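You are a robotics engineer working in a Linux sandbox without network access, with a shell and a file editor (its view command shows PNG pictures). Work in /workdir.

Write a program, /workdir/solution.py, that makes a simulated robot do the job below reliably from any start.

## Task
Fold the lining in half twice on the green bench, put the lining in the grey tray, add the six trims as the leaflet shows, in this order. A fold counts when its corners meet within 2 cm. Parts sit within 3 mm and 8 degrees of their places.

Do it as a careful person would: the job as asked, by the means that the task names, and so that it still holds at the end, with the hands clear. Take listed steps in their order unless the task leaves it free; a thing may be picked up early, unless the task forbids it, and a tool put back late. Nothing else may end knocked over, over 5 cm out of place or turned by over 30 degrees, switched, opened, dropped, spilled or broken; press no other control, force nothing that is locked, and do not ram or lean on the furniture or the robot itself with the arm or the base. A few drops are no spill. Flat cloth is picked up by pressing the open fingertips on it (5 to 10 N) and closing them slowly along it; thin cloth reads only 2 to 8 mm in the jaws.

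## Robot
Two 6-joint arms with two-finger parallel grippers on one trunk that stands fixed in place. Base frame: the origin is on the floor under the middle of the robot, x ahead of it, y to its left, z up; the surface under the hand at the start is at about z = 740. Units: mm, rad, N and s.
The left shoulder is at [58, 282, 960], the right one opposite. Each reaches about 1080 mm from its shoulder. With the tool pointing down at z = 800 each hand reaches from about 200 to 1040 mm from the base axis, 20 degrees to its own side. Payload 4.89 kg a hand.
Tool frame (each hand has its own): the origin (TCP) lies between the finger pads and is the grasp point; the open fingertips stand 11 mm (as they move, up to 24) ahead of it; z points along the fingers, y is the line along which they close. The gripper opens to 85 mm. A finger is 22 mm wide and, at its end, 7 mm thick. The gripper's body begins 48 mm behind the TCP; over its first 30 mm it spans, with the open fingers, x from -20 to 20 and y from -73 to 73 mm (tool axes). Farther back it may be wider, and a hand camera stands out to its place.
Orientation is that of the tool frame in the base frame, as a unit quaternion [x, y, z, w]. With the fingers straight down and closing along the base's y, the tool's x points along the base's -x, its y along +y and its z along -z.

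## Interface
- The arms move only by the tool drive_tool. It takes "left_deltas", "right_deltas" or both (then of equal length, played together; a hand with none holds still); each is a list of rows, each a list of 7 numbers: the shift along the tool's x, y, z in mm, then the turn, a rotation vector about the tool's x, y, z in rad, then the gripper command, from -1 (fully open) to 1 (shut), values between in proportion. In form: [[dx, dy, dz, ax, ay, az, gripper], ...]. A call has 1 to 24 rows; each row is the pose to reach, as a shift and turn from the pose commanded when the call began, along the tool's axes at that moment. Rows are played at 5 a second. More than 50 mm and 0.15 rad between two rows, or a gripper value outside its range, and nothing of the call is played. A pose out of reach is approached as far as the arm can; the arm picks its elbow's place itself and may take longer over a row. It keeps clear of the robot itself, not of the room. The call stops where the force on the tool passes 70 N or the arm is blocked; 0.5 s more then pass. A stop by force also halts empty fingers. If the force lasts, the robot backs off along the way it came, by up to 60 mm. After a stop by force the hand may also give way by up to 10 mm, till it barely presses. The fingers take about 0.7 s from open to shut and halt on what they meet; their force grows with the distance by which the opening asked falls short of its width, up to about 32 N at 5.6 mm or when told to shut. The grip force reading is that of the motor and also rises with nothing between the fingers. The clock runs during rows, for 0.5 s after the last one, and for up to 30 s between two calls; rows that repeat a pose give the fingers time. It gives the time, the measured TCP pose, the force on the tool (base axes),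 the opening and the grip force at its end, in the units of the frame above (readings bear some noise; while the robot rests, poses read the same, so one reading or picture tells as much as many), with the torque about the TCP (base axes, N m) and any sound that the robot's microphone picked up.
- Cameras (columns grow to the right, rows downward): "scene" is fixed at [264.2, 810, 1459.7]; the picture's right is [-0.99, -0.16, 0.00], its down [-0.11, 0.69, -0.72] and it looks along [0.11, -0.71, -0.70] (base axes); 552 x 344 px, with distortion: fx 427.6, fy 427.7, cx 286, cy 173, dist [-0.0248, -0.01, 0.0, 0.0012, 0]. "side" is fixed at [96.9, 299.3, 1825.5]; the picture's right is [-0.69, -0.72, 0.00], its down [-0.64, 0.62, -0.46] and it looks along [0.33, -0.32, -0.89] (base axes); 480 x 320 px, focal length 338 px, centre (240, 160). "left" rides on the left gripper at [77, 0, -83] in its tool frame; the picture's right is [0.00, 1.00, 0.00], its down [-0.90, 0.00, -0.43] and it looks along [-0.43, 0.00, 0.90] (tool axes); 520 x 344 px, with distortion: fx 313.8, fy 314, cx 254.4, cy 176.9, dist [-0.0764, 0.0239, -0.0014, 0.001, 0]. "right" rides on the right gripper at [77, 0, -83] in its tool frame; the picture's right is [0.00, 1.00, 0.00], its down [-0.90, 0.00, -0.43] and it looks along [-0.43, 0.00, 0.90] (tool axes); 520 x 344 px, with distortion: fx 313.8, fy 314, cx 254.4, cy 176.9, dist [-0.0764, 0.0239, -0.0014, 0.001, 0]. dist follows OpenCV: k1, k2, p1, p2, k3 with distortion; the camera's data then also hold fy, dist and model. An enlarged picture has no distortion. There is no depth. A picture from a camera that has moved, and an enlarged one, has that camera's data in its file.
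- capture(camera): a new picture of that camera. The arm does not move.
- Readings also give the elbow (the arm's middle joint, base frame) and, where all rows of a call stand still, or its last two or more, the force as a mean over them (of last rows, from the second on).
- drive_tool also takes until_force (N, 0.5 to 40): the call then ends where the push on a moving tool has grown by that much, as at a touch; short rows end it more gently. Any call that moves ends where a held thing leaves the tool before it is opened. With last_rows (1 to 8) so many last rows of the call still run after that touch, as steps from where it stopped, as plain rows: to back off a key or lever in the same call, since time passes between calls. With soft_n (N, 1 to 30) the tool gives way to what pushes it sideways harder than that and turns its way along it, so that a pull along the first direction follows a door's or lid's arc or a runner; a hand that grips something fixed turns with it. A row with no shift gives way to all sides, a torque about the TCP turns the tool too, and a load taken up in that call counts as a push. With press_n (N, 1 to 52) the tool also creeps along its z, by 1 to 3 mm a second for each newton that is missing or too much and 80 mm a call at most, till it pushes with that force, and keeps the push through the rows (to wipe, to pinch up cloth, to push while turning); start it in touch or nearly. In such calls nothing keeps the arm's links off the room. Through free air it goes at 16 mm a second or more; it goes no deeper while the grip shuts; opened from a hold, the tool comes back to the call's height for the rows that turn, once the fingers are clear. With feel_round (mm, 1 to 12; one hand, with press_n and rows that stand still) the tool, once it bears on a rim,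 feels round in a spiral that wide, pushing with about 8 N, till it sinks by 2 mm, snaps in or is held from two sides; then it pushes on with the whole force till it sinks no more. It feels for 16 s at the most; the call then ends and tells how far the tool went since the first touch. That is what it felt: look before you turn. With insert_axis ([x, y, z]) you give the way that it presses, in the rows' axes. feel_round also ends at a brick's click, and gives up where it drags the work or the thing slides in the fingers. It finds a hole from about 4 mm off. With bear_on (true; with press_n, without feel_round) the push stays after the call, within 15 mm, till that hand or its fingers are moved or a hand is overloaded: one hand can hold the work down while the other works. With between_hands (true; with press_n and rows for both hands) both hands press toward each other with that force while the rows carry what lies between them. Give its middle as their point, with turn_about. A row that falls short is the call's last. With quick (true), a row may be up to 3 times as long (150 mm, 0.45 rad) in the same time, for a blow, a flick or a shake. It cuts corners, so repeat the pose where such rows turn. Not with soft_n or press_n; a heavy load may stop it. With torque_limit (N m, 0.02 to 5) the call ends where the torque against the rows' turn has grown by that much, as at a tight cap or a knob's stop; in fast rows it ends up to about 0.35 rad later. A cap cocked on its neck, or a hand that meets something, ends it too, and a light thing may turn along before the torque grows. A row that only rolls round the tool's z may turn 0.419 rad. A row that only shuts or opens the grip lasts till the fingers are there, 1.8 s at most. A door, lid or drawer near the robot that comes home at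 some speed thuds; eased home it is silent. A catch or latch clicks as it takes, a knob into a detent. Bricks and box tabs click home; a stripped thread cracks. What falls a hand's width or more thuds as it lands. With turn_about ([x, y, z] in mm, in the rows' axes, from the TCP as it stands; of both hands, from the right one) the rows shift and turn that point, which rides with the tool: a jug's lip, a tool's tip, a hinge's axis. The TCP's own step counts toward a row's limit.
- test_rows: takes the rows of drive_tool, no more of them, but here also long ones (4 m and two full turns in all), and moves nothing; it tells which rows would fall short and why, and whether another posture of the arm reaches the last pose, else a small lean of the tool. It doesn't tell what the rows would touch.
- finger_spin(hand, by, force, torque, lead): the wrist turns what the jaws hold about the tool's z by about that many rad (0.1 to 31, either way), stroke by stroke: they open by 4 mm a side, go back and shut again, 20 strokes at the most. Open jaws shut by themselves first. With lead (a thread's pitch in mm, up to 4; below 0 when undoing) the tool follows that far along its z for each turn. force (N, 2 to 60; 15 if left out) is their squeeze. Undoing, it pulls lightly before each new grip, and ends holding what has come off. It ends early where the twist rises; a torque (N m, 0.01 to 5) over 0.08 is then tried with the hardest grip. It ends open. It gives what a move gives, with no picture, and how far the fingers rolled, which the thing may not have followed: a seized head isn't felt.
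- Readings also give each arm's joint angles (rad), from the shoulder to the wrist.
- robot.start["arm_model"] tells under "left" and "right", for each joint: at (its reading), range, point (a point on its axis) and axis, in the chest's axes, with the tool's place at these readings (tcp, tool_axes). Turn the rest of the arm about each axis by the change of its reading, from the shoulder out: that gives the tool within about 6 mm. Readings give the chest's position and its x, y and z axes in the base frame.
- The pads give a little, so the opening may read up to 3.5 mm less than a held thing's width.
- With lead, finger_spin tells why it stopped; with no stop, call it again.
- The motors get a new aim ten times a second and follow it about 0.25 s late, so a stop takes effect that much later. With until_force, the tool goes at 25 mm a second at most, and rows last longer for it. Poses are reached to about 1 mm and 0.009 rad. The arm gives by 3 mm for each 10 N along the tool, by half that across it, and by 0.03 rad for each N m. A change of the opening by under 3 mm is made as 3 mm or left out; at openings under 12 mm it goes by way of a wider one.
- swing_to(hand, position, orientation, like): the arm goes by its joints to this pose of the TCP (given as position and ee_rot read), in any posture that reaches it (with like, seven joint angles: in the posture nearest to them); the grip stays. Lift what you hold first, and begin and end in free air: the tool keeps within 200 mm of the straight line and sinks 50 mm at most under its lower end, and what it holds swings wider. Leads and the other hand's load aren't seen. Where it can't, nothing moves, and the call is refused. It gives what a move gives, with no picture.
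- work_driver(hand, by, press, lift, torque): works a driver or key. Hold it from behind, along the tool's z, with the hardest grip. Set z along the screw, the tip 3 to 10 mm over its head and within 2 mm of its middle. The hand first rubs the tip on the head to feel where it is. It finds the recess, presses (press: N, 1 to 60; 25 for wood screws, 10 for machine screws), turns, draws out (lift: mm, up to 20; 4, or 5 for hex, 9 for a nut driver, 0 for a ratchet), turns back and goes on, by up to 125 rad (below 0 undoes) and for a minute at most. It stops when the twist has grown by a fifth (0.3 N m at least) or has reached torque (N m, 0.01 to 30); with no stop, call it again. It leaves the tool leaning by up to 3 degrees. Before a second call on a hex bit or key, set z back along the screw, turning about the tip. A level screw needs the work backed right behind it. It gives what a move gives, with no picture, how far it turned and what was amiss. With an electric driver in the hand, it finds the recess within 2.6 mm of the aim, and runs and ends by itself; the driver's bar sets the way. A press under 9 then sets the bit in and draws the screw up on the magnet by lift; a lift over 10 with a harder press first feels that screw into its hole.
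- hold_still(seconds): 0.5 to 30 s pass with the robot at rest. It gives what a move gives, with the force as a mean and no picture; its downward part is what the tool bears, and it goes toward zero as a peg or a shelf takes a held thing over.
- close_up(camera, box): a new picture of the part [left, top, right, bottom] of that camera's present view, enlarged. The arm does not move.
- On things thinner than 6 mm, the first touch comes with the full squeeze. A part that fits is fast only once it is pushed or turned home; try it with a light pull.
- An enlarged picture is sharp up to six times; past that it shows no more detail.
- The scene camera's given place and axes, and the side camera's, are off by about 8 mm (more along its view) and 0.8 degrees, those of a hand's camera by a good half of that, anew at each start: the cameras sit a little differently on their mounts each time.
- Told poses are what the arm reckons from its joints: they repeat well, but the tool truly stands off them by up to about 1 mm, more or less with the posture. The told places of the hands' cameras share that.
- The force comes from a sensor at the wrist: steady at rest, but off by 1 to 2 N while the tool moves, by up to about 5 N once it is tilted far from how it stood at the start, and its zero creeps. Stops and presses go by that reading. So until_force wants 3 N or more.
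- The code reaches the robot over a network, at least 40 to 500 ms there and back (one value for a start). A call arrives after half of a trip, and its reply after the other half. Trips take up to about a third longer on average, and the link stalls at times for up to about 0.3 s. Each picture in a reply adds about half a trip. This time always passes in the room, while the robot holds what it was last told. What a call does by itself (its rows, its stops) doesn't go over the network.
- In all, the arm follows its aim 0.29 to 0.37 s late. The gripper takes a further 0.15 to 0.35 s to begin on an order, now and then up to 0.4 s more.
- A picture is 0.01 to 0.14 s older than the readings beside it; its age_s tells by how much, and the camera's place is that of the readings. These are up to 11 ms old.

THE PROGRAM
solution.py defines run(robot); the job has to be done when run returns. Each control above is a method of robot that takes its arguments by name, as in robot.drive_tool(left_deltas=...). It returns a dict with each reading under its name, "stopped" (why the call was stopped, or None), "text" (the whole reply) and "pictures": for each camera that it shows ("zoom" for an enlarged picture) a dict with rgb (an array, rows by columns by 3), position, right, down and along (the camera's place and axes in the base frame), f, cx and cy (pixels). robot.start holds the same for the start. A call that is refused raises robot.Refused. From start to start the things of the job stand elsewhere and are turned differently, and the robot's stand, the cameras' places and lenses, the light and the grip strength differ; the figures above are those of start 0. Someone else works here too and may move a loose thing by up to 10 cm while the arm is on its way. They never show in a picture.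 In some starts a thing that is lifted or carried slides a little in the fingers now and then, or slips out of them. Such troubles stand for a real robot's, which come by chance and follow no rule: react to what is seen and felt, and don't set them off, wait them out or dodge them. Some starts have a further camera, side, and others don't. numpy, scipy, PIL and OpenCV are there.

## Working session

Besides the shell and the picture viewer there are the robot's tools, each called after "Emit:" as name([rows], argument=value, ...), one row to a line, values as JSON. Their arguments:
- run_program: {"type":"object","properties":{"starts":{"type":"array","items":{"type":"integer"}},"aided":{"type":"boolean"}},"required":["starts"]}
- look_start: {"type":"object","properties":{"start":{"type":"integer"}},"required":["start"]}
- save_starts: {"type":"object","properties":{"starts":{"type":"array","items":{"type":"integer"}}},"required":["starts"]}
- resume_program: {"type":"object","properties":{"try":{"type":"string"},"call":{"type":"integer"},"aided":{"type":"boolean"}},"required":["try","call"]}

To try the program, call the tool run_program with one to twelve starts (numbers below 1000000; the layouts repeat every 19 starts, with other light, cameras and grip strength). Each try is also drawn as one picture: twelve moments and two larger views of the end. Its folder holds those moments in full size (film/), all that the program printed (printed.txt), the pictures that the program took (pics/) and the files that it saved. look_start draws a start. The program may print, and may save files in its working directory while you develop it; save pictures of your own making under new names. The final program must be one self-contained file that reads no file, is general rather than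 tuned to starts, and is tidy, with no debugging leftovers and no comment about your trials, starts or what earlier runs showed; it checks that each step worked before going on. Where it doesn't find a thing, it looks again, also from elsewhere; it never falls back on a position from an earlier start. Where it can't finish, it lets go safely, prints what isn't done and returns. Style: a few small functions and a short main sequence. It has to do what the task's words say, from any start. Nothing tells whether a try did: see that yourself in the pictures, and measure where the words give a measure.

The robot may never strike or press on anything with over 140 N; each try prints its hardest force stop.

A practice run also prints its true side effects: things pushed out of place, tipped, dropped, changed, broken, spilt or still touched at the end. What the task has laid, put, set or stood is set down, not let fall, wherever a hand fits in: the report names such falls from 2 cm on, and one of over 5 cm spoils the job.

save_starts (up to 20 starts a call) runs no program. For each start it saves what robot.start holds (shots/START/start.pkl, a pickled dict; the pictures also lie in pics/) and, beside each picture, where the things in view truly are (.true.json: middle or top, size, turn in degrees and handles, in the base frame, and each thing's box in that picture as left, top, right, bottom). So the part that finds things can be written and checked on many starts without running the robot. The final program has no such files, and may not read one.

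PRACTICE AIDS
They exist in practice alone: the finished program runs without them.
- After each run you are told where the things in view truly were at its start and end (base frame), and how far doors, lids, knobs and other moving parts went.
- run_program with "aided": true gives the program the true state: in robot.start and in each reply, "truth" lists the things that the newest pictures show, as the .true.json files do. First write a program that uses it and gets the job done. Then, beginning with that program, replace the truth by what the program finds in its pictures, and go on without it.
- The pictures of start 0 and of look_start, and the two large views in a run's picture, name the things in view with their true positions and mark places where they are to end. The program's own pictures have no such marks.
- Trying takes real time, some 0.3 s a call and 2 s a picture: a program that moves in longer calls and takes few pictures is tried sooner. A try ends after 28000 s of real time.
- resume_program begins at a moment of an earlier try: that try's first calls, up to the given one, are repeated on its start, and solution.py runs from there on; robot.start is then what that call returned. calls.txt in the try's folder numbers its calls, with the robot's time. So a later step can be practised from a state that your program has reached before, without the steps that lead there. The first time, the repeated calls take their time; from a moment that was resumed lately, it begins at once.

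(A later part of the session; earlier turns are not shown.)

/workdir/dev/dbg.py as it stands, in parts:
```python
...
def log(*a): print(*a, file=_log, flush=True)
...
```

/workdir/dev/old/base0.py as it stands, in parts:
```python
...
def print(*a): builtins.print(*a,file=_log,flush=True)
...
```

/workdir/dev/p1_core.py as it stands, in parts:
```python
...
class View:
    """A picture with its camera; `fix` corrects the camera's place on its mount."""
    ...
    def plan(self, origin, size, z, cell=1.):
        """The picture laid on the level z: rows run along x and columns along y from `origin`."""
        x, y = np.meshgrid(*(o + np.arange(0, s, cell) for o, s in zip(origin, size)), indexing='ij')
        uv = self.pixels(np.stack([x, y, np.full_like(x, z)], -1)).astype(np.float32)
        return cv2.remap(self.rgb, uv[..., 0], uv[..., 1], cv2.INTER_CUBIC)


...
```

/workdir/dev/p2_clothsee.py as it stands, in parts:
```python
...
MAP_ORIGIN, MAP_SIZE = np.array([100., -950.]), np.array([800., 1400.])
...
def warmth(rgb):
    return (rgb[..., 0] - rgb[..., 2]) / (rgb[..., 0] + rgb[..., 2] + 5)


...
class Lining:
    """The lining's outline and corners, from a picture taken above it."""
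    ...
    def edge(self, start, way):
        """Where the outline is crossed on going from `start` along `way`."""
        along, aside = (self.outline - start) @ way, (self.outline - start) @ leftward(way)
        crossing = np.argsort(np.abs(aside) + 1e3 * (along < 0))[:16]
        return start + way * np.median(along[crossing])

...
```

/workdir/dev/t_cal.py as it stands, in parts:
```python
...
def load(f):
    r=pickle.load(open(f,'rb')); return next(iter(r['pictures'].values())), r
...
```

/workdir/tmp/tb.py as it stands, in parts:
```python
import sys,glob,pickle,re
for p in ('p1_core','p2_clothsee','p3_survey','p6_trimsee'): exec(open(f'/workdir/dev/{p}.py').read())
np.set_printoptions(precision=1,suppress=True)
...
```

```bash
cd /workdir && cat dev/p6_trimsee.py dev/p7_trims.py
```

```text
# ---------------------------------------------------------------- seeing the tray and the trims

PLATE = 757.            # height of the tray's plate, which carries the pegs
RANDOM = np.random.default_rng(0)


def ring(radius, z, count, centre=(0, 0), span=180):
    """An edge is a list of short strokes, each a pair of points."""
    return [[at(centre + radius * bearing(a + more), z) for more in (-1, 1)] for a in (np.arange(count) * 2 + 1) * span / count - span]


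def line(start, end, count):
    return [[np.add(start, np.subtract(end, start) * (k + more) / count) for more in (0.4, 0.6)] for k in range(count)]


def frame(xs, ys, z, count):
    corners = [(xs[0], ys[0], z), (xs[1], ys[0], z), (xs[1], ys[1], z), (xs[0], ys[1], z)]
    return sum((line(corners[k - 1], corners[k], count) for k in range(4)), [])


def flanks(upper, lower, count):
    """The sides of a round thing, between two (radius, z); x points towards the camera."""
    return sum((line((0, way * upper[0], upper[1]), (0, way * lower[0], lower[1]), count) for way in (1, -1)), [])


class Shape:
    """A thing in its own frame: its edges, and points that have its colour. A trim's origin is the middle of its top."""

    def __init__(self, name, edges, colour=None, body=(), width=0., height=0., round_=True):
        self.name, self.edges, self.colour, self.body = name, np.array(edges), colour, np.array(body)
        self.width, self.height, self.round = width, height, round_


def spool(name, colour, radii, height):
    edges = sum((ring(radius, 0, 24) for radius in radii), ring(radii[0], -height, 12, span=80))
    return Shape(name, edges + flanks((radii[0], 0), (radii[0], -height), 4), colour,
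                 np.mean(ring(0.7 * radii[0], -height / 4, 12), 1), 2 * radii[0], height)


WEBBING = spool('webbing roll', 'black', (28, 11.2, 9), 25)
ZIP_TAPE = spool('zip tape roll', 'blue', (25, 8.4, 6), 30)
BOBBIN = spool('bobbin', 'white', (12.6, 2.9), 11.5)
THREAD = 'red', np.mean(ring(7, -5.75, 12), 1)      # what a bobbin shows when it stands on its rim
CONE = Shape('thread cone', ring(11.1, 0, 20) + ring(6.5, 0, 12) + ring(11.1, -8.5, 8, span=80) + ring(17.5, -14, 16) +
             ring(23.5, -67, 10, span=80) + ring(21.5, -72, 8, span=80) + ring(21.5, -78, 8, span=80) +
             flanks((17.5, -14), (23.5, -67), 10), 'red', np.mean(ring(15, -40, 12), 1), 38, 78)
BUCKLE = Shape('buckle', frame((-16, 16), (-32, 32), 0, 10) + frame((-16, 16), (-32, 32), -10, 8) +
               frame((-13.5, 13.5), (19, 28.6), 0, 4) + frame((-13.5, 13.5), (-19, -28.6), 0, 4), 'dark',
               np.mean(frame((-13, 13), (-17, 17), -2, 3), 1), 33, 10.3, False)
PEGS = [(130, 85, 35, 6.5), (133, 0, 51, 4), (130, -85, 34, 3.4), (74, 40, 20, 1.3), (74, 95, 20, 1.3)]
POCKET = np.array([75., -45.])
COMPARTMENT = np.array([-60., 0., -11.])
TRAY = Shape('tray', frame((-165, 45), (-125, 125), 10, 16) + line((40, -120, 10), (40, 120, 10), 10) +
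             line((165, -125, 0), (165, 125, 0), 20) + sum((line((55, y, 0), (165, y, 0), 10) for y in (-125, 125)), []) +
             sum((ring(radius, z, 8, (x, y)) for x, y, z, radius in PEGS), []) +
             sum((frame(POCKET[0] + np.array([-a, a]), POCKET[1] + np.array([-b, b]), 8.2, 4)
                  for a, b in ((17.15, 32.8), (20, 35.7))), []), round_=False)


def tints(rgb, grey):
    """Where a picture has each trim's colour, judged against the grey of the tray."""
    red, green, blue = np.moveaxis(np.log((cv2.GaussianBlur(rgb, (0, 0), 1.) + 4.) / (grey + 4)), -1, 0)
    plain = (np.abs(red - blue) < 0.25) & (green - red < 0.17)
    return {'black': plain & (green < -0.6), 'dark': plain & (green < 0.15), 'white': plain & (green > -0.5),
            'blue': (blue - red > 0.7) & (blue > green), 'red': red - green > 0.55}


def sample(image, pixels):
    flat = np.clip(pixels, -9, 9999).astype(np.float32).reshape(len(pixels), -1, 2)
    return cv2.remap(image, flat, None, cv2.INTER_LINEAR, borderMode=cv2.BORDER_REPLICATE).reshape(*pixels.shape[:-1], -1)


def match(views, shape, places, axes, reach):
    """For each pose, how well the pictures change across the shape's edges (0 to 1), looking `reach` to either side."""
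    total = count = 0
    for view in views:
        facing = axes
        if shape.round:
            side = np.cross(axes[..., 2], view.place - places + 1e-3)
            side /= np.linalg.norm(side, axis=1, keepdims=True)
            facing = np.stack([np.cross(side, axes[..., 2]), side, axes[..., 2]], -1)
        strokes = view.pixels(places[:, None] + shape.edges.reshape(-1, 3) @ np.swapaxes(facing, 1, 2))
        middle, along = (strokes[:, ::2] + strokes[:, 1::2]) / 2, strokes[:, ::2] - strokes[:, 1::2]
        step = max(round(2 * reach * view.lens[0, 0] / np.linalg.norm(places.mean(0) - view.place)) / 2, 1.)
        along *= step / (np.linalg.norm(along, axis=-1, keepdims=True) + 1e-9)
        shade = view.shade(step / 2)
        cross, run = (np.linalg.norm(sample(shade, middle + way) - sample(shade, middle - way), axis=-1)
                      for way in (along[..., ::-1] * [1, -1], along))
        shown = view.shows(middle)
        total, count = total + np.sum(shown * np.maximum(cross - run, 0) / (cross + 0.3), 1), count + shown.sum(1)
    return total / np.maximum(count, 60)


class Sighting:
    """A shape at a pose, refined until its edges lie on those in the pictures; `doubt` is in mm and degrees."""

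    def __init__(self, views, shape, place, axes, doubt, finest=0.3):
        self.shape, self.place, self.axes = shape, place, axes
        self.refine(views, doubt, finest)

    def refine(self, views, doubt, finest=0.3):
        shape, place, axes = self.shape, self.place, self.axes
        centre, spread = np.zeros(6), np.diag(np.square(doubt, dtype=float))
        for reach in [*np.geomspace(max(doubt[0], finest), finest, 10)] + [finest] * 4:
            tries = RANDOM.multivariate_normal(centre, spread, 240, check_valid='ignore')
            scores = match(views, shape, place + tries[:, :3], Rotation.from_rotvec(tries[:, 3:], degrees=True).as_matrix() @ axes, reach)
            best = tries[np.argsort(-scores)[:30]]
            centre, spread = best.mean(0), 0.8 * (best - centre).T @ (best - centre) / 30 + 0.15 * spread
        self.score = scores.max()
        self.place, self.axes = place + centre[:3], Rotation.from_rotvec(centre[3:], degrees=True).as_matrix() @ axes
        self.up = self.axes[:, 2]
        self.tilt = np.degrees(np.arccos(np.clip(self.up[2], -1, 1)))
        self.middle = self.place - self.up * shape.height / 2

    def point(self, own):
        return self.place + np.asarray(own) @ self.axes.T

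    def cloud(self):
        return self.point(self.shape.edges.mean(1))


def grid(xs, ys, step):
    return np.stack(np.meshgrid(np.arange(*xs, step), np.arange(*ys, step)), -1).reshape(-1, 2)


def likeliest(places, scores, count, apart):
    """The indices of the best scores whose places lie that far apart."""
    scores, chosen = scores.copy(), []
    while len(chosen) < count and len(scores) and scores.max() > 0:
        chosen.append(np.argmax(scores))
        scores[np.linalg.norm(places - places[chosen[-1]], axis=1) < apart] = 0
    return chosen


def tray_in(views):
    """The tray, wherever it stands in front of the robot."""
    xy = grid((330, 640), (-60, 340), 6)
    places, turns = np.c_[xy, np.full(len(xy), PLATE)], [turn(Z, yaw) for yaw in range(-20, 21, 4)]
    scores = np.array([match(views, TRAY, places, axes[None], 4) for axes in turns])
    return max((Sighting(views, TRAY, places[k], turns[scores[:, k].argmax()], (3, 3, 0, 0, 0, 1.5), 1)
                for k in likeliest(places, scores.max(0), 4, 12)), key=lambda tray: tray.score)


def trims_in(views, shape, grey, spots, toppled):
    """Where among `spots` such a trim may be, the likeliest first; with `toppled`, also on its side."""
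    masks = [tints(view.rgb, grey) for view in views]

    def coloured(places, axes):
        colour, body = THREAD if shape is BOBBIN and abs(axes[0, 2, 2]) < 0.5 else (shape.colour, shape.body)
        pixels = [view.pixels(places[:, None] + body @ np.swapaxes(axes, 1, 2)) for view in views]
        return np.max([np.mean(sample(np.float32(mask[colour]), uv)[..., 0] * view.shows(uv), 1)
                       for view, mask, uv in zip(views, masks, pixels)], 0)

    rests = [(turn(Z, yaw), shape.height) for yaw in (range(1) if shape.round else range(0, 180, 12))]
    rests += [(turn(Z, yaw) @ turn(Y, 93), shape.width / 2) for yaw in range(0, 360, 15) if shape.round and toppled]
    poses = []
    for axes, height in rests:
        places = np.c_[spots, np.full(len(spots), BENCH + 7 + height)]
        places = places[coloured(places, axes[None]) > 0.6]
        if len(places):
            scores = match(views, shape, places, np.tile(axes, (len(places), 1, 1)), 3)
            poses += [(scores[k], places[k], axes) for k in likeliest(places, scores, 6, 20)]
    if not poses:
        return []
    scores, places, axes = map(np.array, zip(*poses))
    found = [Sighting(views, shape, places[k], axes[k], (3, 3, 6, 8, 8, 6), 1) for k in likeliest(places, scores, 4, 20)]
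    for trim in found:
        trim.score *= min(coloured(trim.place[None], trim.axes[None])[0] / 0.8, 1)
    return sorted(found, key=lambda trim: -trim.score)


# ---------------------------------------------------------------- adding the trims

# In the leaflet's order: the trim, its seat on the tray, the height of the peg or pocket there.
KIT = [(shape, np.array(seat[:2], float), seat[2])
       for shape, seat in zip((WEBBING, CONE, ZIP_TAPE, BOBBIN, BOBBIN, BUCKLE), PEGS + [(*POCKET, 8)])]
GRIP_DEPTH = {WEBBING: 20, CONE: 38, ZIP_TAPE: 19, BOBBIN: 10, BUCKLE: 8.5}
SURE = {WEBBING: 0.45, CONE: 0.25, ZIP_TAPE: 0.45, BOBBIN: 0.45, BUCKLE: 0.33}
LEAFLET = np.array([(172 + 0.57 * z, y, z - 17) for z in range(0, 200, 15) for y in range(-390, 40, 15)])
STOWED = np.array([COMPARTMENT + (x, y, 35) for x, y in grid((-75, 76), (-75, 76), 25)])


def clearance(place, axes, opening, cloud):
    """How near the left gripper and its camera come to any of those points."""
    seen = (cloud - place) @ axes
    back = reach_of_fingers(opening) - seen[:, 2]
    thick = np.interp(back, [35, 45, 95, 105], [11, 20, 20, 45])
    wide = np.interp(back, [0, 30, 45, 75], [opening / 2 + 8, opening / 2 + 14, opening / 2 + 32, opening / 6 + 60])
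    gaps = np.max([np.abs(seen[:, 0]) - thick, np.abs(seen[:, 1]) - wide, -back], 0)
    return min(gaps.min(), np.linalg.norm(seen - CAMERA_AT, axis=1).min() - 35)


def strain(place, axes, opening, cloud):
    """The cost of a pose for the left arm: out of its easy reach, near to things, or turned far."""
    centre, forearm, _ = wrist('left', place, axes)
    out, rolled = centre[:2] - SHOULDER['left'], abs(twist('left', place, axes))
    misses = [285 - np.linalg.norm(out), np.linalg.norm(out) - 850, 240 - abs(leftward(unit(out)) @ centre[:2]),
              850 - forearm[2], 3 * (rolled - 140), BENCH + 45 - (place + axes @ CAMERA_AT)[2]]
    return 10 * np.maximum(misses, 0).sum() + 6 * max(10 - clearance(place, axes, opening, cloud), 0) + rolled / 15


def easiest(rig, options):
    """Of options that begin with (cost, place, axes), the cheapest one that the left arm can reach from above."""
    for option in sorted(options, key=lambda option: option[0])[:40]:
        place, axes = option[1:3]
        if rig.reaches('left', rig.route('left', place - 50 * axes[:, 2] + 60 * Z, axes) + [(place - 3 * Z, axes)]):
            return option
    raise Failed('a place is out of reach')


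def two_looks(rig, target):
    """A whole and an enlarged picture of the target from either side."""
    return zip(*[(rig.look_at('left', target, 270, roll=roll), rig.look('left', [135, 95, 375, 255])) for roll in (25, -25)])


def find_tray(rig):
    """The tray, and its grey as the left camera sees it."""
    for target in ([500, 120], [460, 0], [460, 240]):
        rig.rise(['left'], TRAVEL - 150)
        tray = tray_in([rig.look_at('left', at(target, BENCH), 500)])
        if tray.score > 0.25:
            views, _ = two_looks(rig, tray.point([80, 0, 20]))
            tray.refine(views, (2, 2, 1, 0, 0, 0.5))
            plate = views[0].pixels(tray.point([[(57, y, 0) for y in range(0, 120, 5)]]))
            tray.grey = np.median(sample(views[0].rgb, plate)[0], 0)
            if tray.score > 0.3:
                return tray
    raise Failed('the tray was not found')


def fixtures(tray, placed):
    """Points on the tray, the leaflet behind it, the lining and the trims that are in their places."""
    trims = [at(seat, shape.height) + shape.edges.mean(1) for shape, seat, _ in placed]
    return tray.point(np.vstack([TRAY.edges.mean(1), LEAFLET, STOWED, *trims]))


def sighted(views, shape, place, axes):
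    return max((Sighting(views, shape, place, axes, doubt) for doubt in ((3, 3, 4, 7, 7, 4), (2, 2, 3, 4, 4, 3))),
               key=lambda trim: trim.score)


def blot_out(view, tray, placed):
    """Paints over the trims that are in their places, so that none is taken for a loose one."""
    for shape, seat, _ in placed:
        hull = [at(seat + (shape.width / 2 + 6) * bearing(angle), z) for angle in range(0, 360, 30) for z in (0, shape.height + 2)]
        cv2.fillConvexPoly(view.rgb, cv2.convexHull(np.int32(view.pixels(tray.point(hull)))), (200, 170, 40))
    return view


def find_trim(rig, shape, tray, placed):
    """A loose trim of that shape, points on all that stands near it, and spots on the bare bench."""
    for aside, toppled in ((240, shape is CONE), (0, shape is CONE), (240, True), (0, True), (520, True), (-300, True)):
        rig.rise(['left'], TRAVEL - 150)
        views = [blot_out(rig.look_at('left', tray.point([x, aside, 0]), 450), tray, placed) for x in (110, -70)]
        own = grid((-300, 300), (aside - 140, aside + 220), 4)
        spots = tray.point(np.c_[own, 0 * own[:, 0]])[(own[:, 0] < 170) | (own[:, 1] > 60), :2]
        spots = spots[spots[:, 0] > 220]
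        for guess in trims_in(views, shape, tray.grey, spots, toppled)[:3]:
            if guess.score < 0.7 * SURE[shape]:
                break
            trim = sighted(list(two_looks(rig, guess.middle))[1], shape, guess.place, guess.axes)
            note('guess', guess, trim)
            if trim.score > SURE[shape] * (0.8 if trim.tilt > 45 and shape is BOBBIN else 1) and all(np.linalg.norm(trim.middle - tray.point([*seat, 5])) > 12 for _, seat, _ in placed):
                near = spots[np.linalg.norm(spots - trim.middle[:2], axis=1) < 130]
                others = [other.cloud() for kind in SURE for other in trims_in(views, kind, tray.grey, near, kind is CONE)[:2]
                          if other.score > SURE[kind] + 0.05 and np.linalg.norm(other.middle - trim.middle) > 22]
                return trim, np.vstack([fixtures(tray, placed)] + others), bare_spots(views, trim.middle[:2])
    raise Failed(f'the {shape.name} was not found')


def bare_spots(views, near):
    """Spots with room on the bare bench within the left hand's easy reach, the nearest first."""
    origin, size = np.array([200., -500.]), np.array([600., 1300.])
    bare = np.any([ndimage.binary_opening(is_bench(view.plan(origin, size, BENCH, 4.))) for view in views], 0)
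    spots = np.argwhere(ndimage.distance_transform_edt(ndimage.binary_closing(bare)) > 17)[::7] * 4 + origin
    spots = spots[np.abs(np.linalg.norm(spots - SHOULDER['left'], axis=1) - 560) < 200]
    return spots[np.argsort(np.linalg.norm(spots - near, axis=1))]


def outside(cloud, middle, shape):
    """The points that do not belong to a peg or pocket which holds such a trim there."""
    return cloud[np.linalg.norm(cloud[:, :2] - middle[:2], axis=1) > (10 if shape.round else 42)]


def grasps(trim):
    """The (cost, place, axes, width) of the ways to take a trim; with no cost it can go straight to its seat."""
    shape = trim.shape
    if trim.tilt > 45:
        tip, past = heading(trim.up), min(0.4 * shape.height, 16)
        for lean in (55, 45, 20, 0, -20):
            tips = trim.middle + Z * max(3, 2 + bearing(abs(lean)) @ [past, 11] - shape.width / 2)
            for axes in (tool(tip, -lean), tool(tip + 180, lean)):
                yield 100 - lean, tips + axes[:, 2] * (past - reach_of_fingers(shape.width)), axes, shape.width + 4 * (shape is CONE)
        return
    for yaw in range(0, 360, 10 if shape.round else 90):
        crosswise = not shape.round and yaw % 180 == 0
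        width = 64 if crosswise else shape.width
        for lean in range(-50, 51, 10):
            axes = trim.axes @ tool(yaw, lean)
            tips = trim.point([0, 0, 11 * np.sin(np.radians(abs(lean))) - GRIP_DEPTH[shape]])
            yield 40 * crosswise + 30 * bool(lean) + abs(lean), tips - axes[:, 2] * reach_of_fingers(width), axes, width


def pick_up(rig, trim, cloud, tried):
    """Takes the trim in the left hand; tells its pose in the tool's frame, and whether it can go straight to its seat."""
    def cost(extra, place, axes, width):
        again = sum(abs(axes[:, 1] @ closing) > 0.85 for closing in tried)
        return extra + 50 * again + 20 * abs(axes[2, 1]) + strain(place, axes, min(width + 14, OPEN), cloud)

    shape, cloud = trim.shape, outside(cloud, trim.middle, trim.shape)
    _, place, axes, width, extra = easiest(rig, [(cost(*grasp), *grasp[1:], grasp[0]) for grasp in grasps(trim)])
    note('grasp', extra, _, heading(axes[:, 1]) - 90, clearance(place, axes, width + 14, cloud))
    over = place - axes[:, 2] * (GRIP_DEPTH[shape] + 25)
    rig.opening['left'] = min(width + 14, OPEN)
    rig.move({'left': rig.route('left', over + 70 * Z, axes) + [(over, axes)]})
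    again = Sighting([rig.look('left')], shape, trim.place, trim.axes, (1.5, 1.5, 1, 2, 2, 2))
    note('again', again, again.place - trim.place)
    if again.score < 0.6 * SURE[shape] or np.linalg.norm(again.place - trim.place) > 6:
        raise Failed(f'the {shape.name} has been moved')
    tried.append(axes[:, 1])
    rig.go('left', place, axes, until_force=5)
    short = np.linalg.norm(rig.place('left') - place)
    if short > GRIP_DEPTH[shape] * 0.6:
        raise Failed(f'the fingers could not get round the {shape.name}')
    if rig.touched():
        rig.shift(['left'], -1.5 * axes[:, 2])
    rig.grip(['left'], width + 6, width, width - 6, 0, 0)
    note('gripped', short, rig.gap('left'))
    if abs(rig.gap('left') + 1 - width) > 6:
        raise Failed(f'the {shape.name} is not in the fingers')
    tried.clear()
    return (axes.T @ (trim.place - rig.place('left')) * [1, 0, 1], axes.T @ trim.axes), extra == 0 and short < 3


def in_hand(rig, view, shape, hold):
    """How the trim sits in the tool's frame: as it was taken, unless the picture shows that it has slid."""
    if rig.gap('left') < shape.width - 8:
        raise Failed(f'the {shape.name} has slipped out of the fingers')
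    place, axes = rig.place('left'), rig.axes('left')
    top, turned = place + axes @ hold[0], axes @ hold[1]
    trim = max((Sighting([view], shape, top, turned, doubt) for doubt in ((1, 1, 1, 2, 2, 1), (3, 3, 3, 7, 7, 3))),
               key=lambda seen: seen.score)
    moved = np.array([trim.place - top, trim.point([0, 0, -shape.height]) - top + turned[:, 2] * shape.height])
    slid = np.linalg.norm(np.cross(moved, unit(top - view.place)), axis=1).max()
    note('inhand', trim, axes.T @ (trim.place - place), hold[0], np.degrees(axes.T @ trim.up)[:2], slid)
    if slid < 1.8 and np.linalg.norm(moved[0]) < 7:
        return hold
    pitch = np.degrees(np.cross(turned[:, 2], trim.up) @ axes[:, 1])
    return axes.T @ (trim.place - place) * [1, 0, 1], turn(Y, pitch) @ hold[1]


def carrying(hold, place, axes):
    """The tool's pose that brings the held trim to that pose."""
    turned = axes @ hold[1].T
    return place - turned @ hold[0], turned


def carry(rig, shape, place, axes, cloud):
    """Takes the held trim to that pose of the tool, no higher than what stands on the way makes needful."""
    start = rig.place('left')
    way = start[:2] + np.linspace(0, 1, 40)[:, None] * (place - start)[:2]
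    aside = np.linalg.norm(cloud[:, None, :2] - way, axis=2).min(1)
    below = max(shape.height - GRIP_DEPTH[shape], shape.width / 4) + FINGERS
    tops = cloud[:, 2] + np.interp(aside - shape.width / 2, [20, 30, 110, 120], [below + 10, -15, -45, -300])
    level = max(tops.max(), start[2] + 25, place[2])
    rig.go('left', at(start, level), step=25)
    rig.move({'left': rig.route('left', at(place, level), axes) + [(place, axes)]}, step=25)


def let_go(rig, width):
    rig.grip(['left'], *[min(width + more, OPEN) for more in (0, 4, 4, 4)])
    rig.shift(['left'], -35 * rig.axes('left')[:, 2], step=12)
    rig.shift(['left'], 50 * Z)


def give_up_hold(rig):
    """After a mishap: lowers whatever the left hand still holds until it stands, and draws the hand back."""
    with suppress(Failed):
        if rig.opening['left'] == 0 and rig.gap('left') > 6:
            rig.go('left', at(rig.place('left'), BENCH + 20), until_force=4)
    with suppress(Failed):
        if rig.place('left')[2] < BENCH + 130:
            let_go(rig, max(rig.gap('left'), rig.opening['left'] - 4))


def set_aside(rig, shape, hold, cloud, spots):
    """Sets the held trim on the bare bench, upright if the hand can turn it so, to be taken afresh."""
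    gap, options = rig.gap('left'), []
    upright = hold[1][2, 2] < -0.6
    for spot in spots[:40]:
        for yaw in range(0, 360, 15) if upright else [90]:
            axes = turn(Z, yaw) @ (np.eye(3) if upright else turn(Y, 90) @ turn(Z, heading(hold[1][2, :2])).T)
            place, axes = carrying(hold, at(spot, BENCH + (shape.height if upright else shape.width / 2 + 4)), axes)
            cost = strain(place, axes, gap + 12, cloud) + np.linalg.norm(spot - spots[0]) / 10
            options.append((cost + 8 * Rotation.from_matrix(axes @ rig.axes('left').T).magnitude(), place, axes))
    cost, place, axes = easiest(rig, options)
    note('aside', cost, place, axes[:, 2], heading(axes[:, 1]) - 90)
    carry(rig, shape, place + 30 * Z, axes, cloud)
    if rig.go('left', place - 8 * Z, axes, until_force=4):
        rig.shift(['left'], 0.5 * Z)
    let_go(rig, gap + 6)


def put_on_seat(rig, shape, seat, rise, tray, hold, cloud):
    """Lowers the held trim on to its peg or into its pocket; tells whether it went home."""
    def pose(height):
        return carrying(hold, tray.point([*seat, shape.height + height]), tray.axes @ turn(Z, yaw))

    def home():
        return rig.place('left')[2] < pose(3.5)[0][2]

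    around, options = outside(cloud, tray.point([*seat, 0]), shape), []
    for yaw in range(0, 360, 10 if shape.round else 180):
        options.append((strain(*pose(0), shape.width + 7, around), *pose(0), yaw))
    yaw = easiest(rig, options)[3]
    note('seat', heading(pose(0)[1][:, 1]) - 90, clearance(*pose(0), shape.width + 11, around))
    carry(rig, shape, *pose(rise + 18), cloud)
    for _ in range(3):
        rig.wait()
        view = rig.look('left')
        hold = in_hand(rig, view, shape, hold)
        before = tray.point([*seat, 0])
        tray.refine([view], (0.8, 0.8, 0, 0, 0, 0.2))
        note('tray', tray, tray.point([*seat, 0]) - before)
        rig.go('left', *pose(rise + 4), step=10)
        rig.go('left', *pose(-1), until_force=6)
        note('down2', rig.place('left') - pose(0)[0], rig.force('left'), rig.touched())
        for feeling in ({}, {'feel_round': 4}):
            if not home():
                rig.drive({'left': [[0] * 7] * 14}, press_n=9, **feeling)
                note('felt', feeling, rig.place('left') - pose(0)[0], rig.force('left'))
        if home() and rig.gap('left') > shape.width - 8:
            let_go(rig, shape.width + 2)
            return True
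        rig.go('left', at(rig.place('left'), pose(rise + 18)[0][2]), step=10)
    return False


def seated(rig, shape, seat, tray):
    """Whether such a trim sits properly on that seat; the pictures also tell where the tray is now."""
    rig.rise(['left'], TRAVEL - 200)
    whole, enlarged = two_looks(rig, tray.point([*seat, shape.height / 2]))
    tray.refine(whole, (2, 2, 0.3, 0, 0, 0.7))
    if tray.score < 0.25:
        vars(tray).update(vars(find_tray(rig)))
        whole, enlarged = two_looks(rig, tray.point([*seat, shape.height / 2]))
    trim = sighted(enlarged, shape, tray.point([*seat, shape.height]), tray.axes)
    off = trim.place - tray.point([*seat, shape.height])
    note('seated', tray, trim, off, half_turn(heading(trim.axes[:, 0]) - heading(tray.axes[:, 0])))
    return trim.score > 0.8 * SURE[shape] and np.linalg.norm(off[:2]) < 3 and abs(off[2]) < 2.8 and trim.tilt < 7


def add_trim(rig, tray, placed):
    """Puts the next trim after those `placed` in its place."""
    shape, seat, rise = KIT[len(placed)]
    tried, offered = [], False
    for _ in range(12):
        try:
            if offered and seated(rig, shape, seat, tray):
                return
            offered = False
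            trim, cloud, spots = find_trim(rig, shape, tray, placed)
            hold, offered = pick_up(rig, trim, cloud, tried)
            if not (offered and put_on_seat(rig, shape, seat, rise, tray, hold, cloud)):
                set_aside(rig, shape, hold, cloud, spots)
        except Failed as e:
            note('failed', e)
            give_up_hold(rig)
    raise Failed(f'the {shape.name} could not be put in its place')
```

```bash
cd /workdir && for r in 082 083; do python3 tmp/cl.py $r | cut -c1-200; done; python3 - <<'E'
import glob,re,numpy as np
rows=[]
for f in sorted(glob.glob('/workdir/runs/08[2-4]_*/log.txt')):
    t=open(f).read()
    m=re.search(r'LAY packet.*rot (-?\d+) +\((-?\d+),(-?\d+)\) \((-?\d+),(-?\d+)\) \((-?\d+),(-?\d+)\)',t)
    if not m: continue
    tails=re.findall(r'NOTE tail \[.*?\] ([-\d.]+) ([-\d.]+) \[.*?\] (\d+)',t)
    rows.append([int(f.split('start')[1][:3])%19]+[int(x) for x in m.groups()]+[round(float(tails[1][0])),round(float(tails[1][1])),int(tails[1][2])])
a=np.array(rows); print(a[np.argsort(a[:,4])])
for dx in (0,2,3,4,5,6):
  print(dx,[ (lambda s:(round(s.mean(),1),np.sort(s)[-4:].round().astype(int).tolist()))(np.array([max(np.linalg.norm(p-q) for p in c for q in c) for c in [np.array([[0,0],r[2:4],r[4:6]+[dx,dy],r[6:8]+[dx,dy]]) for r in a]])) for dy in (-2,0,2,4)])
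E
```

```text
551 depth 69.0, tip -2, force 16 oooototttottttFrST t 430 h -11 T L (6,-4) R (2,-1) up (1,5,-1) ins (31,21) true (29,17) (31,21) | (167,160) r17 (1,1) (-9,-1) (-6,0) = 9 g 8.4 | (162,160) r-2 (1,3) (-
552 depth 60.0, tip -2, force 12 oooototX!tottFrST t 444 h 39 T L (7,-2) R (5,-5) up (1,2,1) ins (30,20) true (30,22) (31,21) | (161,159) r7 (3,-4) (-2,-1) (2,0) = 7 g 6.8 | (165,153) r7 (7,1) (1,4) (
553 depth 75.0, tip -2, force 12 oooootottotttFrST t 402 h -16 T L (4,-6) R (1,-7) up (-2,7,-2) ins (30,21) true (28,17) (30,24) | (165,163) r13 (0,-3) (-7,-3) (-4,-3) = 7 g 7.2 | (162,153) r0 (2,1) (
554 depth 60.0, tip -2, force 12 oooottttFrST t 367 h 39 T L (5,0) R (5,-5) up (-4,-2,-19) ins (30,21) true (11,22) (30,22) | (165,160) r9 (5,-3) (-30,-13) (-6,-11) = 36 g 3.2 | (166,159) r-1 (7,5) (-
555 depth 69.0, tip -2 ooooootttttX!tX!ttttFrST t 483 h -14 T L (6,-9) R (-2,-5) up (-2,8,0) ins (30,21) true (30,20) (31,27) | (165,163) r15 (-2,-3) (-10,-2) (-6,-5) = 9 g 6.8 | (159,156) r-1 (-2,1) 
556 depth 60.0, tip -2, force 12 oototootttX!tX!tX!tX!tttFrST t 501 h 39 T L (7,0) R (4,-6) up (2,0,3) ins (30,20) true (29,22) (32,22) | (160,163) r1 (4,-6) (-2,-4) (1,-1) = 7 g 7.5 | (160,156) r3 (5
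557 depth 69.0, tip -2, force 16 oooootttttttFrST t 455 h 27 T L (10,-6) R (4,-8) up (-1,4,1) ins (30,20) true (31,20) (32,25) | (162,159) r7 (3,-4) (-2,-2) (-1,-6) = 6 g 11.2 | (166,150) r3 (4,-2) (-
558 depth 69.0, tip -2, force 16 ooottX!tX!tttttttFrST t 483 h 9 T L (10,-6) R (4,-7) up (-1,4,0) ins (30,21) true (31,20) (30,25) | (162,160) r6 (4,-4) (-4,1) (0,0) = 9 g 7.8 | (161,154) r0 (4,1) (-4
559 depth 69.0, tip -2 ooooottX!tX!tX!ttttFrST t 463 h -19 T L (8,-9) R (2,-7) up (7,8,-2) ins (30,20) true (28,16) (31,22) | (164,162) r11 (0,-4) (-6,-2) (-3,-4) = 7 g 4.1 | (161,155) r1 (0,-1) (-7,-
560 depth 75.0, tip -2, force 12 oooottottttFrST t 392 h -19 T L (3,-4) R (-4,-2) up (-1,3,-1) ins (30,21) true (29,19) (32,25) | (164,161) r1 (-5,-1) (-8,-6) (-6,-3) = 10 g 10.9 | (162,155) r3 (-3,3)
561 depth 69.0, tip -2 oooototttFrST t 388 h 28 T L (7,-10) R (3,-11) up (1,10,0) ins (30,21) true (29,15) (31,23) | (161,164) r9 (3,-9) (-7,-6) (3,-1) = 10 g 6.7 | (166,160) r-2 (4,-4) (-3,-3) (13,19
562 depth 75.0, tip -2, force 12 oooootttttttFrST t 402 h 45 T L (7,-7) R (3,-9) up (-1,4,0) ins (30,21) true (30,17) (32,22) | (162,164) r9 (3,-7) (-1,-2) (4,-1) = 7 g 7.7 | (160,148) r1 (5,-1) (1,2)
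563  ooooototototototototototot! t 415 
564  ooooototttttFrSTX t 711 h -21 T L (6,-9) R (0,-7) up (4,10,-2) ins (30,21) true (29,13) (32,21) | (166,162) r15 (0,-5) (-12,-2) (-4,-5) = 12 g 6.7 | (164,156) r0 (0,1) (-10,2) (-4,0) = 10 
565  oooootttttFrST t 914 h 29 T L (8,-3) R (3,-6) up (0,3,1) ins (30,20) true (29,20) (31,23) | (161,162) r11 (2,-5) (-5,-2) (0,-2) = 7 g 6.8 | (160,155) r8 (5,1) (1,2) (5,3) = 6 
566  ooottttFrST t 746 h -15 T L (3,-5) R (2,-3) up (0,6,-2) ins (30,22) true (29,17) (31,22) | (164,162) r11 (2,0) (-7,0) (-1,0) = 9 g 5.5 | (161,161) r0 (1,5) (-7,7) (2,23) = 23 
567  oootototttottoFrST t 741 h -13 T L (6,-10) R (-1,-6) up (0,10,-1) ins (30,22) true (29,14) (30,23) | (164,162) r14 (-2,-5) (-10,-8) (-9,-7) = 12 g 4.5 | (161,156) r-3 (2,6) (-4,3) (-1,15) = 15 
568  ooootottttX!tX!tX!tttFrST t 1023 h 45 T L (5,-5) R (1,-3) up (1,5,-1) ins (30,21) true (29,18) (30,22) | (162,161) r10 (1,-2) (-8,-5) (-2,1) = 9 g 4.1 | (161,158) r2 (2,1) (-5,0) (4,11) = 14 
569  ooootttFrST t 721 h 37 T L (9,-4) R (7,-7) up (-1,3,2) ins (30,21) true (32,18) (33,20) | (162,161) r8 (5,-5) (1,2) (7,3) = 8 g 4.4 | (166,157) r2 (6,-1) (3,2) (14,15) = 20 
570  ooottttotFrST t 697 h 49 T L (9,-3) R (5,-5) up (1,3,2) ins (30,21) true (30,23) (32,20) | (161,162) r-1 (5,-4) (-4,-5) (0,-2) = 9 g 6.7 | (159,155) r-3 (4,1) (-10,0) (0,10) = 14 
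571  ooooototttFrST t 820 h 9 T L (6,-9) R (5,-10) up (-1,8,-2) ins (30,22) true (29,17) (30,24) | (160,163) r9 (4,-8) (-5,-3) (2,-2) = 9 g 4.8 | (167,160) r2 (6,-3) (-3,-1) (15,18) = 26 
572  ooootoottFrST t 742 h -24 T L (5,-8) R (2,-7) up (-2,7,-1) ins (30,22) true (29,15) (31,23) | (165,164) r14 (3,-6) (-7,-10) (0,-5) = 12 g 7.2 | (161,158) r1 (0,2) (-8,0) (3,16) = 19 
573  oooottttttFrST t 709 h 34 T L (8,-3) R (4,-6) up (0,2,0) ins (30,19) true (29,21) (30,23) | (160,162) r9 (3,-5) (-1,-3) (2,0) = 5 g 8.4 | (165,159) r0 (4,0) (3,3) (12,22) = 25 
574  oooototttttttFrST t 734 h -11 T L (6,-5) R (0,-2) up (-1,5,-2) ins (30,21) true (29,17) (32,22) | (166,161) r12 (-1,1) (-5,5) (0,1) = 10 g 8.3 | (163,154) r2 (1,5) (-4,5) (-1,5) = 10 
[[  3   9   5  -3 -30 -13  -6 -11  11 110  21]
 [  8  12  -2  -9 -18 -17  -9 -11  17 114  30]
 [ 16  12  -1  -5 -15  -7  -7  -5  17 111  30]
 [ 12  16   5   6 -13  -5  -5  13  18 112  30]
 [ 13  15   0  -5 -12  -2  -4  -5  19 112  30]
 [ 16  14  -2  -5 -10  -8  -9  -7  19 112  30]
 [  4  15  -2  -3 -10  -2  -6  -5  17 110  30]
 [  0  17   1   1  -9  -1  -6   0  18 111  30]
 [ 14  12  -2   0  -9   1  -4   2  12 113  30]
 [  7  10  -1  -7  -9  -3  -5  -5  11 112  21]
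 [ 15  11  -1  -2  -9   0  -5   0  13 112  30]
 [  9   1  -5  -1  -8  -6  -6  -3   7 117  30]
 [ 13  13   3  -6  -8  -5  -2  -6  16 112  30]
 [ 17  10   1  -2  -8  -5  -2   1   8 115  30]
 [ 15  11   2   0  -7   0  -1   0  12 111  30]
 [  2  14   3  -6  -7 -10   0  -5  16 110  30]
 [ 10   9   3  -9  -7  -6   3  -1   9 111  30]
 [  2  13   0  -3  -7  -3  -4  -3  15 111  30]
 [  8  11   0  -4  -6  -2  -3  -4  13 112  30]
 [  9   9   1  -8  -6  -3   0  -3  11 111  30]
 [ 14  11   2  -5  -5  -2   0  -2  11 110  30]
 [  4  12  -1   1  -5   5   0   1  20 110  30]
 [  1   9   4  -8  -5  -3   2  -2   9 110  30]
 [  7   6   4  -4  -4   1   0   0   7 110  24]
 [ 11  12   2  -4  -4  -4   0   1  13 110  30]
 [  5   1   4  -4  -4  -4  -2  -1  -1 116  30]
 [  0  -1   5  -4  -4  -5   0  -2   2 110  30]
 [  1   7   3  -4  -2  -1   2   0   7 109  30]
 [  5   1   4  -6  -2  -4   1  -1   0 112  27]
 [  6   7   3  -4  -2  -2  -1  -6   8 110  24]
 [ 11   9   3  -7  -1  -2   4  -1   7 109  30]
 [  3   9   3  -5  -1  -3   2   0  10 110  21]
 [  6   7   2  -6   0  -1   3   1   6 108  24]
 [ 18   8   5  -5   1   2   7   3   8 107  30]]
0 [(np.float64(11.0), [17, 22, 26, 37]), (np.float64(10.7), [17, 21, 25, 36]), (np.float64(11.0), [16, 20, 23, 36]), (np.float64(11.8), [15, 20, 22, 36])]
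2 [(np.float64(10.0), [16, 21, 25, 35]), (np.float64(9.5), [15, 20, 23, 34]), (np.float64(9.7), [14, 20, 22, 34]), (np.float64(10.7), [13, 20, 21, 34])]
3 [(np.float64(9.6), [15, 20, 24, 34]), (np.float64(9.1), [14, 20, 23, 34]), (np.float64(9.3), [13, 20, 21, 33]), (np.float64(10.2), [13, 20, 20, 33])]
4 [(np.float64(9.4), [14, 20, 24, 33]), (np.float64(8.9), [13, 20, 22, 33]), (np.float64(8.9), [12, 20, 21, 32]), (np.float64(9.9), [13, 19, 20, 32])]
5 [(np.float64(9.4), [13, 20, 23, 32]), (np.float64(8.8), [12, 20, 21, 32]), (np.float64(8.8), [13, 20, 20, 31]), (np.float64(9.7), [14, 18, 20, 31])]
6 [(np.float64(9.6), [13, 20, 22, 31]), (np.float64(8.9), [13, 20, 21, 31]), (np.float64(8.8), [14, 19, 20, 30]), (np.float64(9.7), [15, 18, 20, 30])]
```

```bash
cd /workdir && cat dev/mk; cat > tmp/ridge.py <<'E'
import sys,glob,pickle,re
src=''.join(open(f'/workdir/dev/{n}.py').read() for n in ('p1_core','p2_clothsee'))
exec(src)
np.set_printoptions(precision=2,suppress=True,linewidth=200)
for d in sorted(glob.glob('/workdir/runs/%s_*'%sys.argv[1])):
    t=open(d+'/log.txt').read()
    m=re.search(r's(\d+) t\d+ r\d+\] stow_lining',t)
    if not m: continue
    n=int(m.group(1)); lay=re.findall(r'LAY (?:tray|stroke).* (\(\S+\) \(\S+\) \(\S+\) = \d+)',t)
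    ids=[n]+list(range(n+2,n+1+len(lay)))
    for i,l in zip(ids,lay):
        k=pickle.load(open(glob.glob(d+'/s%03d_l.pkl'%i)[0],'rb'))
        L=Lining(View(k['r']['pictures']['left'],k['fix']),750)
        tr=[x for x in k['r']['truth'] if x['name']=='lining'][0]
        inner=ndimage.binary_erosion(L.mask,iterations=9)
        idx=np.argwhere(inner); own=(idx+MAP_ORIGIN-L.middle)@np.c_[L.ahead,L.across]
        w=inner.astype(float); sm=ndimage.gaussian_filter(L.shade*w,3)/np.maximum(ndimage.gaussian_filter(w,3),1e-3)
        v=sm[inner]; base=np.median(v[(own[:,1]<15)&(own[:,1]>-50)]); sp=v[own[:,1]>15]-base
        rgb=cv2.GaussianBlur(L.plan.astype(np.float32),(0,0),3); wv=warmth(rgb)[inner]; ws=wv[own[:,1]>15]-np.median(wv[own[:,1]<15])
        e=np.array([(L.edge(L.middle+s*L.ahead,L.across)-L.middle)@L.across for s in range(-60,61,10)])
        print(d[-3:],i,l.ljust(34),'top',tr['top_z'],'shade lo/hi',np.percentile(sp,[3,97]).round(2),'warm',np.percentile(ws,[3]).round(2),'fill %.3f'%L.fill,'size',L.size.round(),'bent %.1f'%np.ptp(e-np.polyval(np.polyfit(range(13),e,1),range(13))))
E
python3 tmp/ridge.py 084
```

```text
#!/bin/bash
cd /workdir; f=""; for n in "$@"; do f="$f dev/$n.py"; rm -f tmp/count_$n; done; cat dev/p[0-9]_*.py dev/dbg.py $f > solution.py; python3 -m py_compile solution.py; date
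python3 /workdir/dev/check.py
575 42 (5,-1) (-4,-2) (1,16) = 18         top 770.0 shade lo/hi [-0.18 -0.04] warm [-0.03] fill 0.947 size [158. 159.] bent 5.9
575 44 (4,-2) (-6,-3) (-5,7) = 12         top 764.0 shade lo/hi [-0.14 -0.04] warm [-0.05] fill 0.970 size [159. 158.] bent 2.9
575 45 (5,0) (-5,-3) (-8,2) = 13          top 763.0 shade lo/hi [-0.12 -0.02] warm [-0.04] fill 0.975 size [161. 157.] bent 1.8
575 46 (4,1) (-5,-3) (-8,-4) = 15         top 767.0 shade lo/hi [-0.12 -0.01] warm [-0.02] fill 0.965 size [159. 158.] bent 2.4
575 47 (6,1) (-3,-2) (-6,-3) = 17         top 776.0 shade lo/hi [-0.09  0.  ] warm [-0.01] fill 0.934 size [161. 157.] bent 3.1
576 45 (2,-2) (-3,-1) (9,14) = 19         top 776.0 shade lo/hi [-0.34  0.05] warm [-0.07] fill 0.915 size [167. 155.] bent 16.9
576 47 (3,-3) (-2,-1) (10,14) = 19        top 767.0 shade lo/hi [-0.23  0.02] warm [-0.08] fill 0.955 size [167. 159.] bent 4.1
576 48 (1,-1) (-3,-2) (10,14) = 20        top 767.0 shade lo/hi [-0.23  0.01] warm [-0.08] fill 0.958 size [167. 159.] bent 1.1
576 49 (2,0) (-3,-1) (10,3) = 14          top 764.0 shade lo/hi [-0.18 -0.  ] warm [-0.02] fill 0.963 size [166. 157.] bent 1.5
576 50 (2,0) (-3,-1) (11,2) = 14          top 763.0 shade lo/hi [-0.17 -0.01] warm [-0.02] fill 0.946 size [167. 158.] bent 1.8
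577 45 (-1,-1) (-8,-1) (0,15) = 17        top 772.0 shade lo/hi [-0.3   0.05] warm [-0.05] fill 0.940 size [161. 158.] bent 6.6
577 47 (-1,-1) (-8,-1) (-6,3) = 8         top 764.0 shade lo/hi [-0.15  0.02] warm [-0.05] fill 0.975 size [162. 158.] bent 0.7
577 48 (-2,-2) (-9,-4) (-9,-2) = 10       top 763.0 shade lo/hi [-0.14  0.01] warm [-0.03] fill 0.979 size [163. 157.] bent 1.2
577 49 (-1,0) (-7,-4) (-6,-4) = 11        top 772.0 shade lo/hi [-0.12  0.  ] warm [-0.02] fill 0.958 size [164. 155.] bent 1.9
577 50 (-2,-1) (-8,-4) (-7,-4) = 15       top 776.0 shade lo/hi [-0.11  0.01] warm [-0.01] fill 0.937 size [161. 158.] bent 3.2
578 45 (1,6) (-10,1) (2,21) = 23          top 784.0 shade lo/hi [-0.22  0.03] warm [-0.16] fill 0.902 size [163. 158.] bent 26.7
578 47 (1,6) (-10,1) (7,25) = 29          top 769.0 shade lo/hi [-0.14  0.02] warm [-0.07] fill 0.911 size [162. 164.] bent 17.3
578 48 (0,6) (-11,1) (6,23) = 27          top 766.0 shade lo/hi [-0.09  0.02] warm [-0.] fill 0.954 size [162. 163.] bent 4.2
578 49 (-2,0) (-14,-2) (0,12) = 21        top 766.0 shade lo/hi [-0.1   0.01] warm [-0.] fill 0.964 size [162. 159.] bent 2.5
578 50 (-2,0) (-13,-2) (1,0) = 24         top 769.0 shade lo/hi [-0.11  0.01] warm [-0.05] fill 0.945 size [162. 160.] bent 0.5
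579 41 (2,0) (-4,3) (7,20) = 21           top 773.0 shade lo/hi [-0.18  0.09] warm [-0.07] fill 0.932 size [160. 159.] bent 10.8
579 43 (2,-1) (-6,0) (0,7) = 9            top 760.0 shade lo/hi [-0.08  0.11] warm [-0.05] fill 0.973 size [161. 159.] bent 0.4
579 44 (2,-1) (-5,0) (-1,6) = 7           top 760.0 shade lo/hi [-0.09  0.11] warm [-0.04] fill 0.973 size [162. 159.] bent 0.4
579 45 (2,-1) (-5,1) (-1,6) = 7           top 760.0 shade lo/hi [-0.1   0.09] warm [-0.03] fill 0.972 size [162. 159.] bent 0.7
579 46 (1,-2) (-6,0) (-4,-1) = 7          top 760.0 shade lo/hi [-0.11  0.06] warm [-0.02] fill 0.975 size [161. 159.] bent 1.4
581 47 (1,-1) (-19,-4) (-9,11) = 20       top 773.0 shade lo/hi [-0.21  0.02] warm [-0.11] fill 0.937 size [165. 157.] bent 3.9
581 49 (1,-1) (-19,-6) (-14,2) = 21       top 764.0 shade lo/hi [-0.12 -0.01] warm [-0.07] fill 0.945 size [168. 157.] bent 1.2
581 50 (1,1) (-19,-6) (-13,-4) = 21       top 764.0 shade lo/hi [-0.11 -0.01] warm [-0.04] fill 0.944 size [170. 156.] bent 1.2
581 51 (4,2) (-17,-4) (-10,-2) = 21       top 765.0 shade lo/hi [-0.09 -0.01] warm [-0.02] fill 0.938 size [167. 158.] bent 1.3
581 52 (3,1) (-15,-3) (-10,-2) = 18       top 773.0 shade lo/hi [-0.1  -0.01] warm [-0.01] fill 0.938 size [167. 158.] bent 1.0
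582 44 (1,11) (-18,1) (-13,17) = 21       top 787.0 shade lo/hi [-0.31  0.05] warm [-0.15] fill 0.876 size [164. 157.] bent 24.0
582 46 (2,10) (-17,-1) (-8,16) = 21       top 771.0 shade lo/hi [-0.14  0.02] warm [-0.02] fill 0.955 size [165. 159.] bent 2.6
582 47 (1,10) (-17,-1) (-8,12) = 21       top 771.0 shade lo/hi [-0.17  0.03] warm [-0.02] fill 0.960 size [164. 158.] bent 1.4
582 48 (2,10) (-19,-6) (-11,4) = 25       top 770.0 shade lo/hi [-0.12  0.03] warm [-0.02] fill 0.941 size [166. 160.] bent 1.2
582 49 (1,9) (-19,-4) (-11,2) = 24        top 769.0 shade lo/hi [-0.12  0.03] warm [-0.02] fill 0.944 size [166. 158.] bent 1.4
583 41 (2,1) (-9,1) (4,19) = 22           top 771.0 shade lo/hi [-0.13  0.  ] warm [-0.05] fill 0.951 size [163. 159.] bent 8.0
583 43 (3,0) (-9,-2) (1,6) = 12           top 764.0 shade lo/hi [-0.13 -0.01] warm [-0.04] fill 0.973 size [164. 161.] bent 2.2
583 44 (2,-1) (-10,-2) (-1,4) = 12        top 764.0 shade lo/hi [-0.13 -0.01] warm [-0.01] fill 0.977 size [165. 160.] bent 2.4
583 45 (2,-1) (-10,-3) (-2,4) = 12        top 763.0 shade lo/hi [-0.15 -0.02] warm [-0.01] fill 0.969 size [165. 161.] bent 2.1
583 46 (2,0) (-9,-2) (-4,-1) = 11         top 763.0 shade lo/hi [-0.16 -0.02] warm [-0.01] fill 0.967 size [165. 160.] bent 2.2
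584 45 (-2,1) (-7,2) (3,20) = 20          top 772.0 shade lo/hi [-0.12 -0.01] warm [-0.05] fill 0.922 size [162. 158.] bent 7.1
584 47 (-2,1) (-7,1) (13,25) = 31         top 767.0 shade lo/hi [-0.15 -0.02] warm [-0.06] fill 0.913 size [166. 164.] bent 5.4
584 48 (-2,1) (-7,1) (15,27) = 34         top 766.0 shade lo/hi [-0.16 -0.02] warm [-0.03] fill 0.903 size [167. 165.] bent 2.4
584 49 (0,0) (-5,-1) (15,18) = 27         top 766.0 shade lo/hi [-0.14 -0.01] warm [-0.04] fill 0.919 size [165. 163.] bent 4.0
584 50 (-1,0) (-6,0) (13,7) = 20          top 764.0 shade lo/hi [-0.13 -0.01] warm [-0.] fill 0.939 size [162. 160.] bent 3.8
585 42 (-2,0) (-9,-1) (-1,16) = 18        top 773.0 shade lo/hi [-0.27  0.05] warm [-0.06] fill 0.933 size [160. 156.] bent 7.1
585 44 (-2,0) (-10,-2) (-7,4) = 10        top 761.0 shade lo/hi [-0.11  0.03] warm [-0.04] fill 0.970 size [161. 157.] bent 1.9
585 45 (-1,0) (-7,-3) (-7,-2) = 8         top 768.0 shade lo/hi [-0.11  0.  ] warm [-0.03] fill 0.953 size [162. 155.] bent 1.5
585 46 (0,0) (-6,-2) (-2,0) = 6           top 783.0 shade lo/hi [-0.09  0.01] warm [-0.01] fill 0.891 size [159. 157.] bent 1.9
585 47 (2,0) (-7,-4) (-4,-4) = 12         top 776.0 shade lo/hi [-0.07  0.02] warm [-0.01] fill 0.888 size [159. 157.] bent 64.4
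586 43 (1,2) (-9,-1) (2,16) = 20          top 770.0 shade lo/hi [-0.14  0.03] warm [-0.05] fill 0.970 size [160. 158.] bent 4.3
586 45 (1,2) (-8,-1) (-2,8) = 10          top 764.0 shade lo/hi [-0.08  0.02] warm [-0.05] fill 0.972 size [162. 158.] bent 1.4
586 46 (1,2) (-8,-1) (-3,6) = 9           top 763.0 shade lo/hi [-0.09  0.02] warm [-0.03] fill 0.968 size [162. 159.] bent 1.3
586 47 (1,1) (-8,-2) (-3,6) = 9           top 763.0 shade lo/hi [-0.09  0.03] warm [-0.03] fill 0.976 size [163. 157.] bent 1.0
586 48 (1,1) (-9,-2) (-5,4) = 10          top 762.0 shade lo/hi [-0.08  0.02] warm [-0.02] fill 0.969 size [163. 158.] bent 0.8
```

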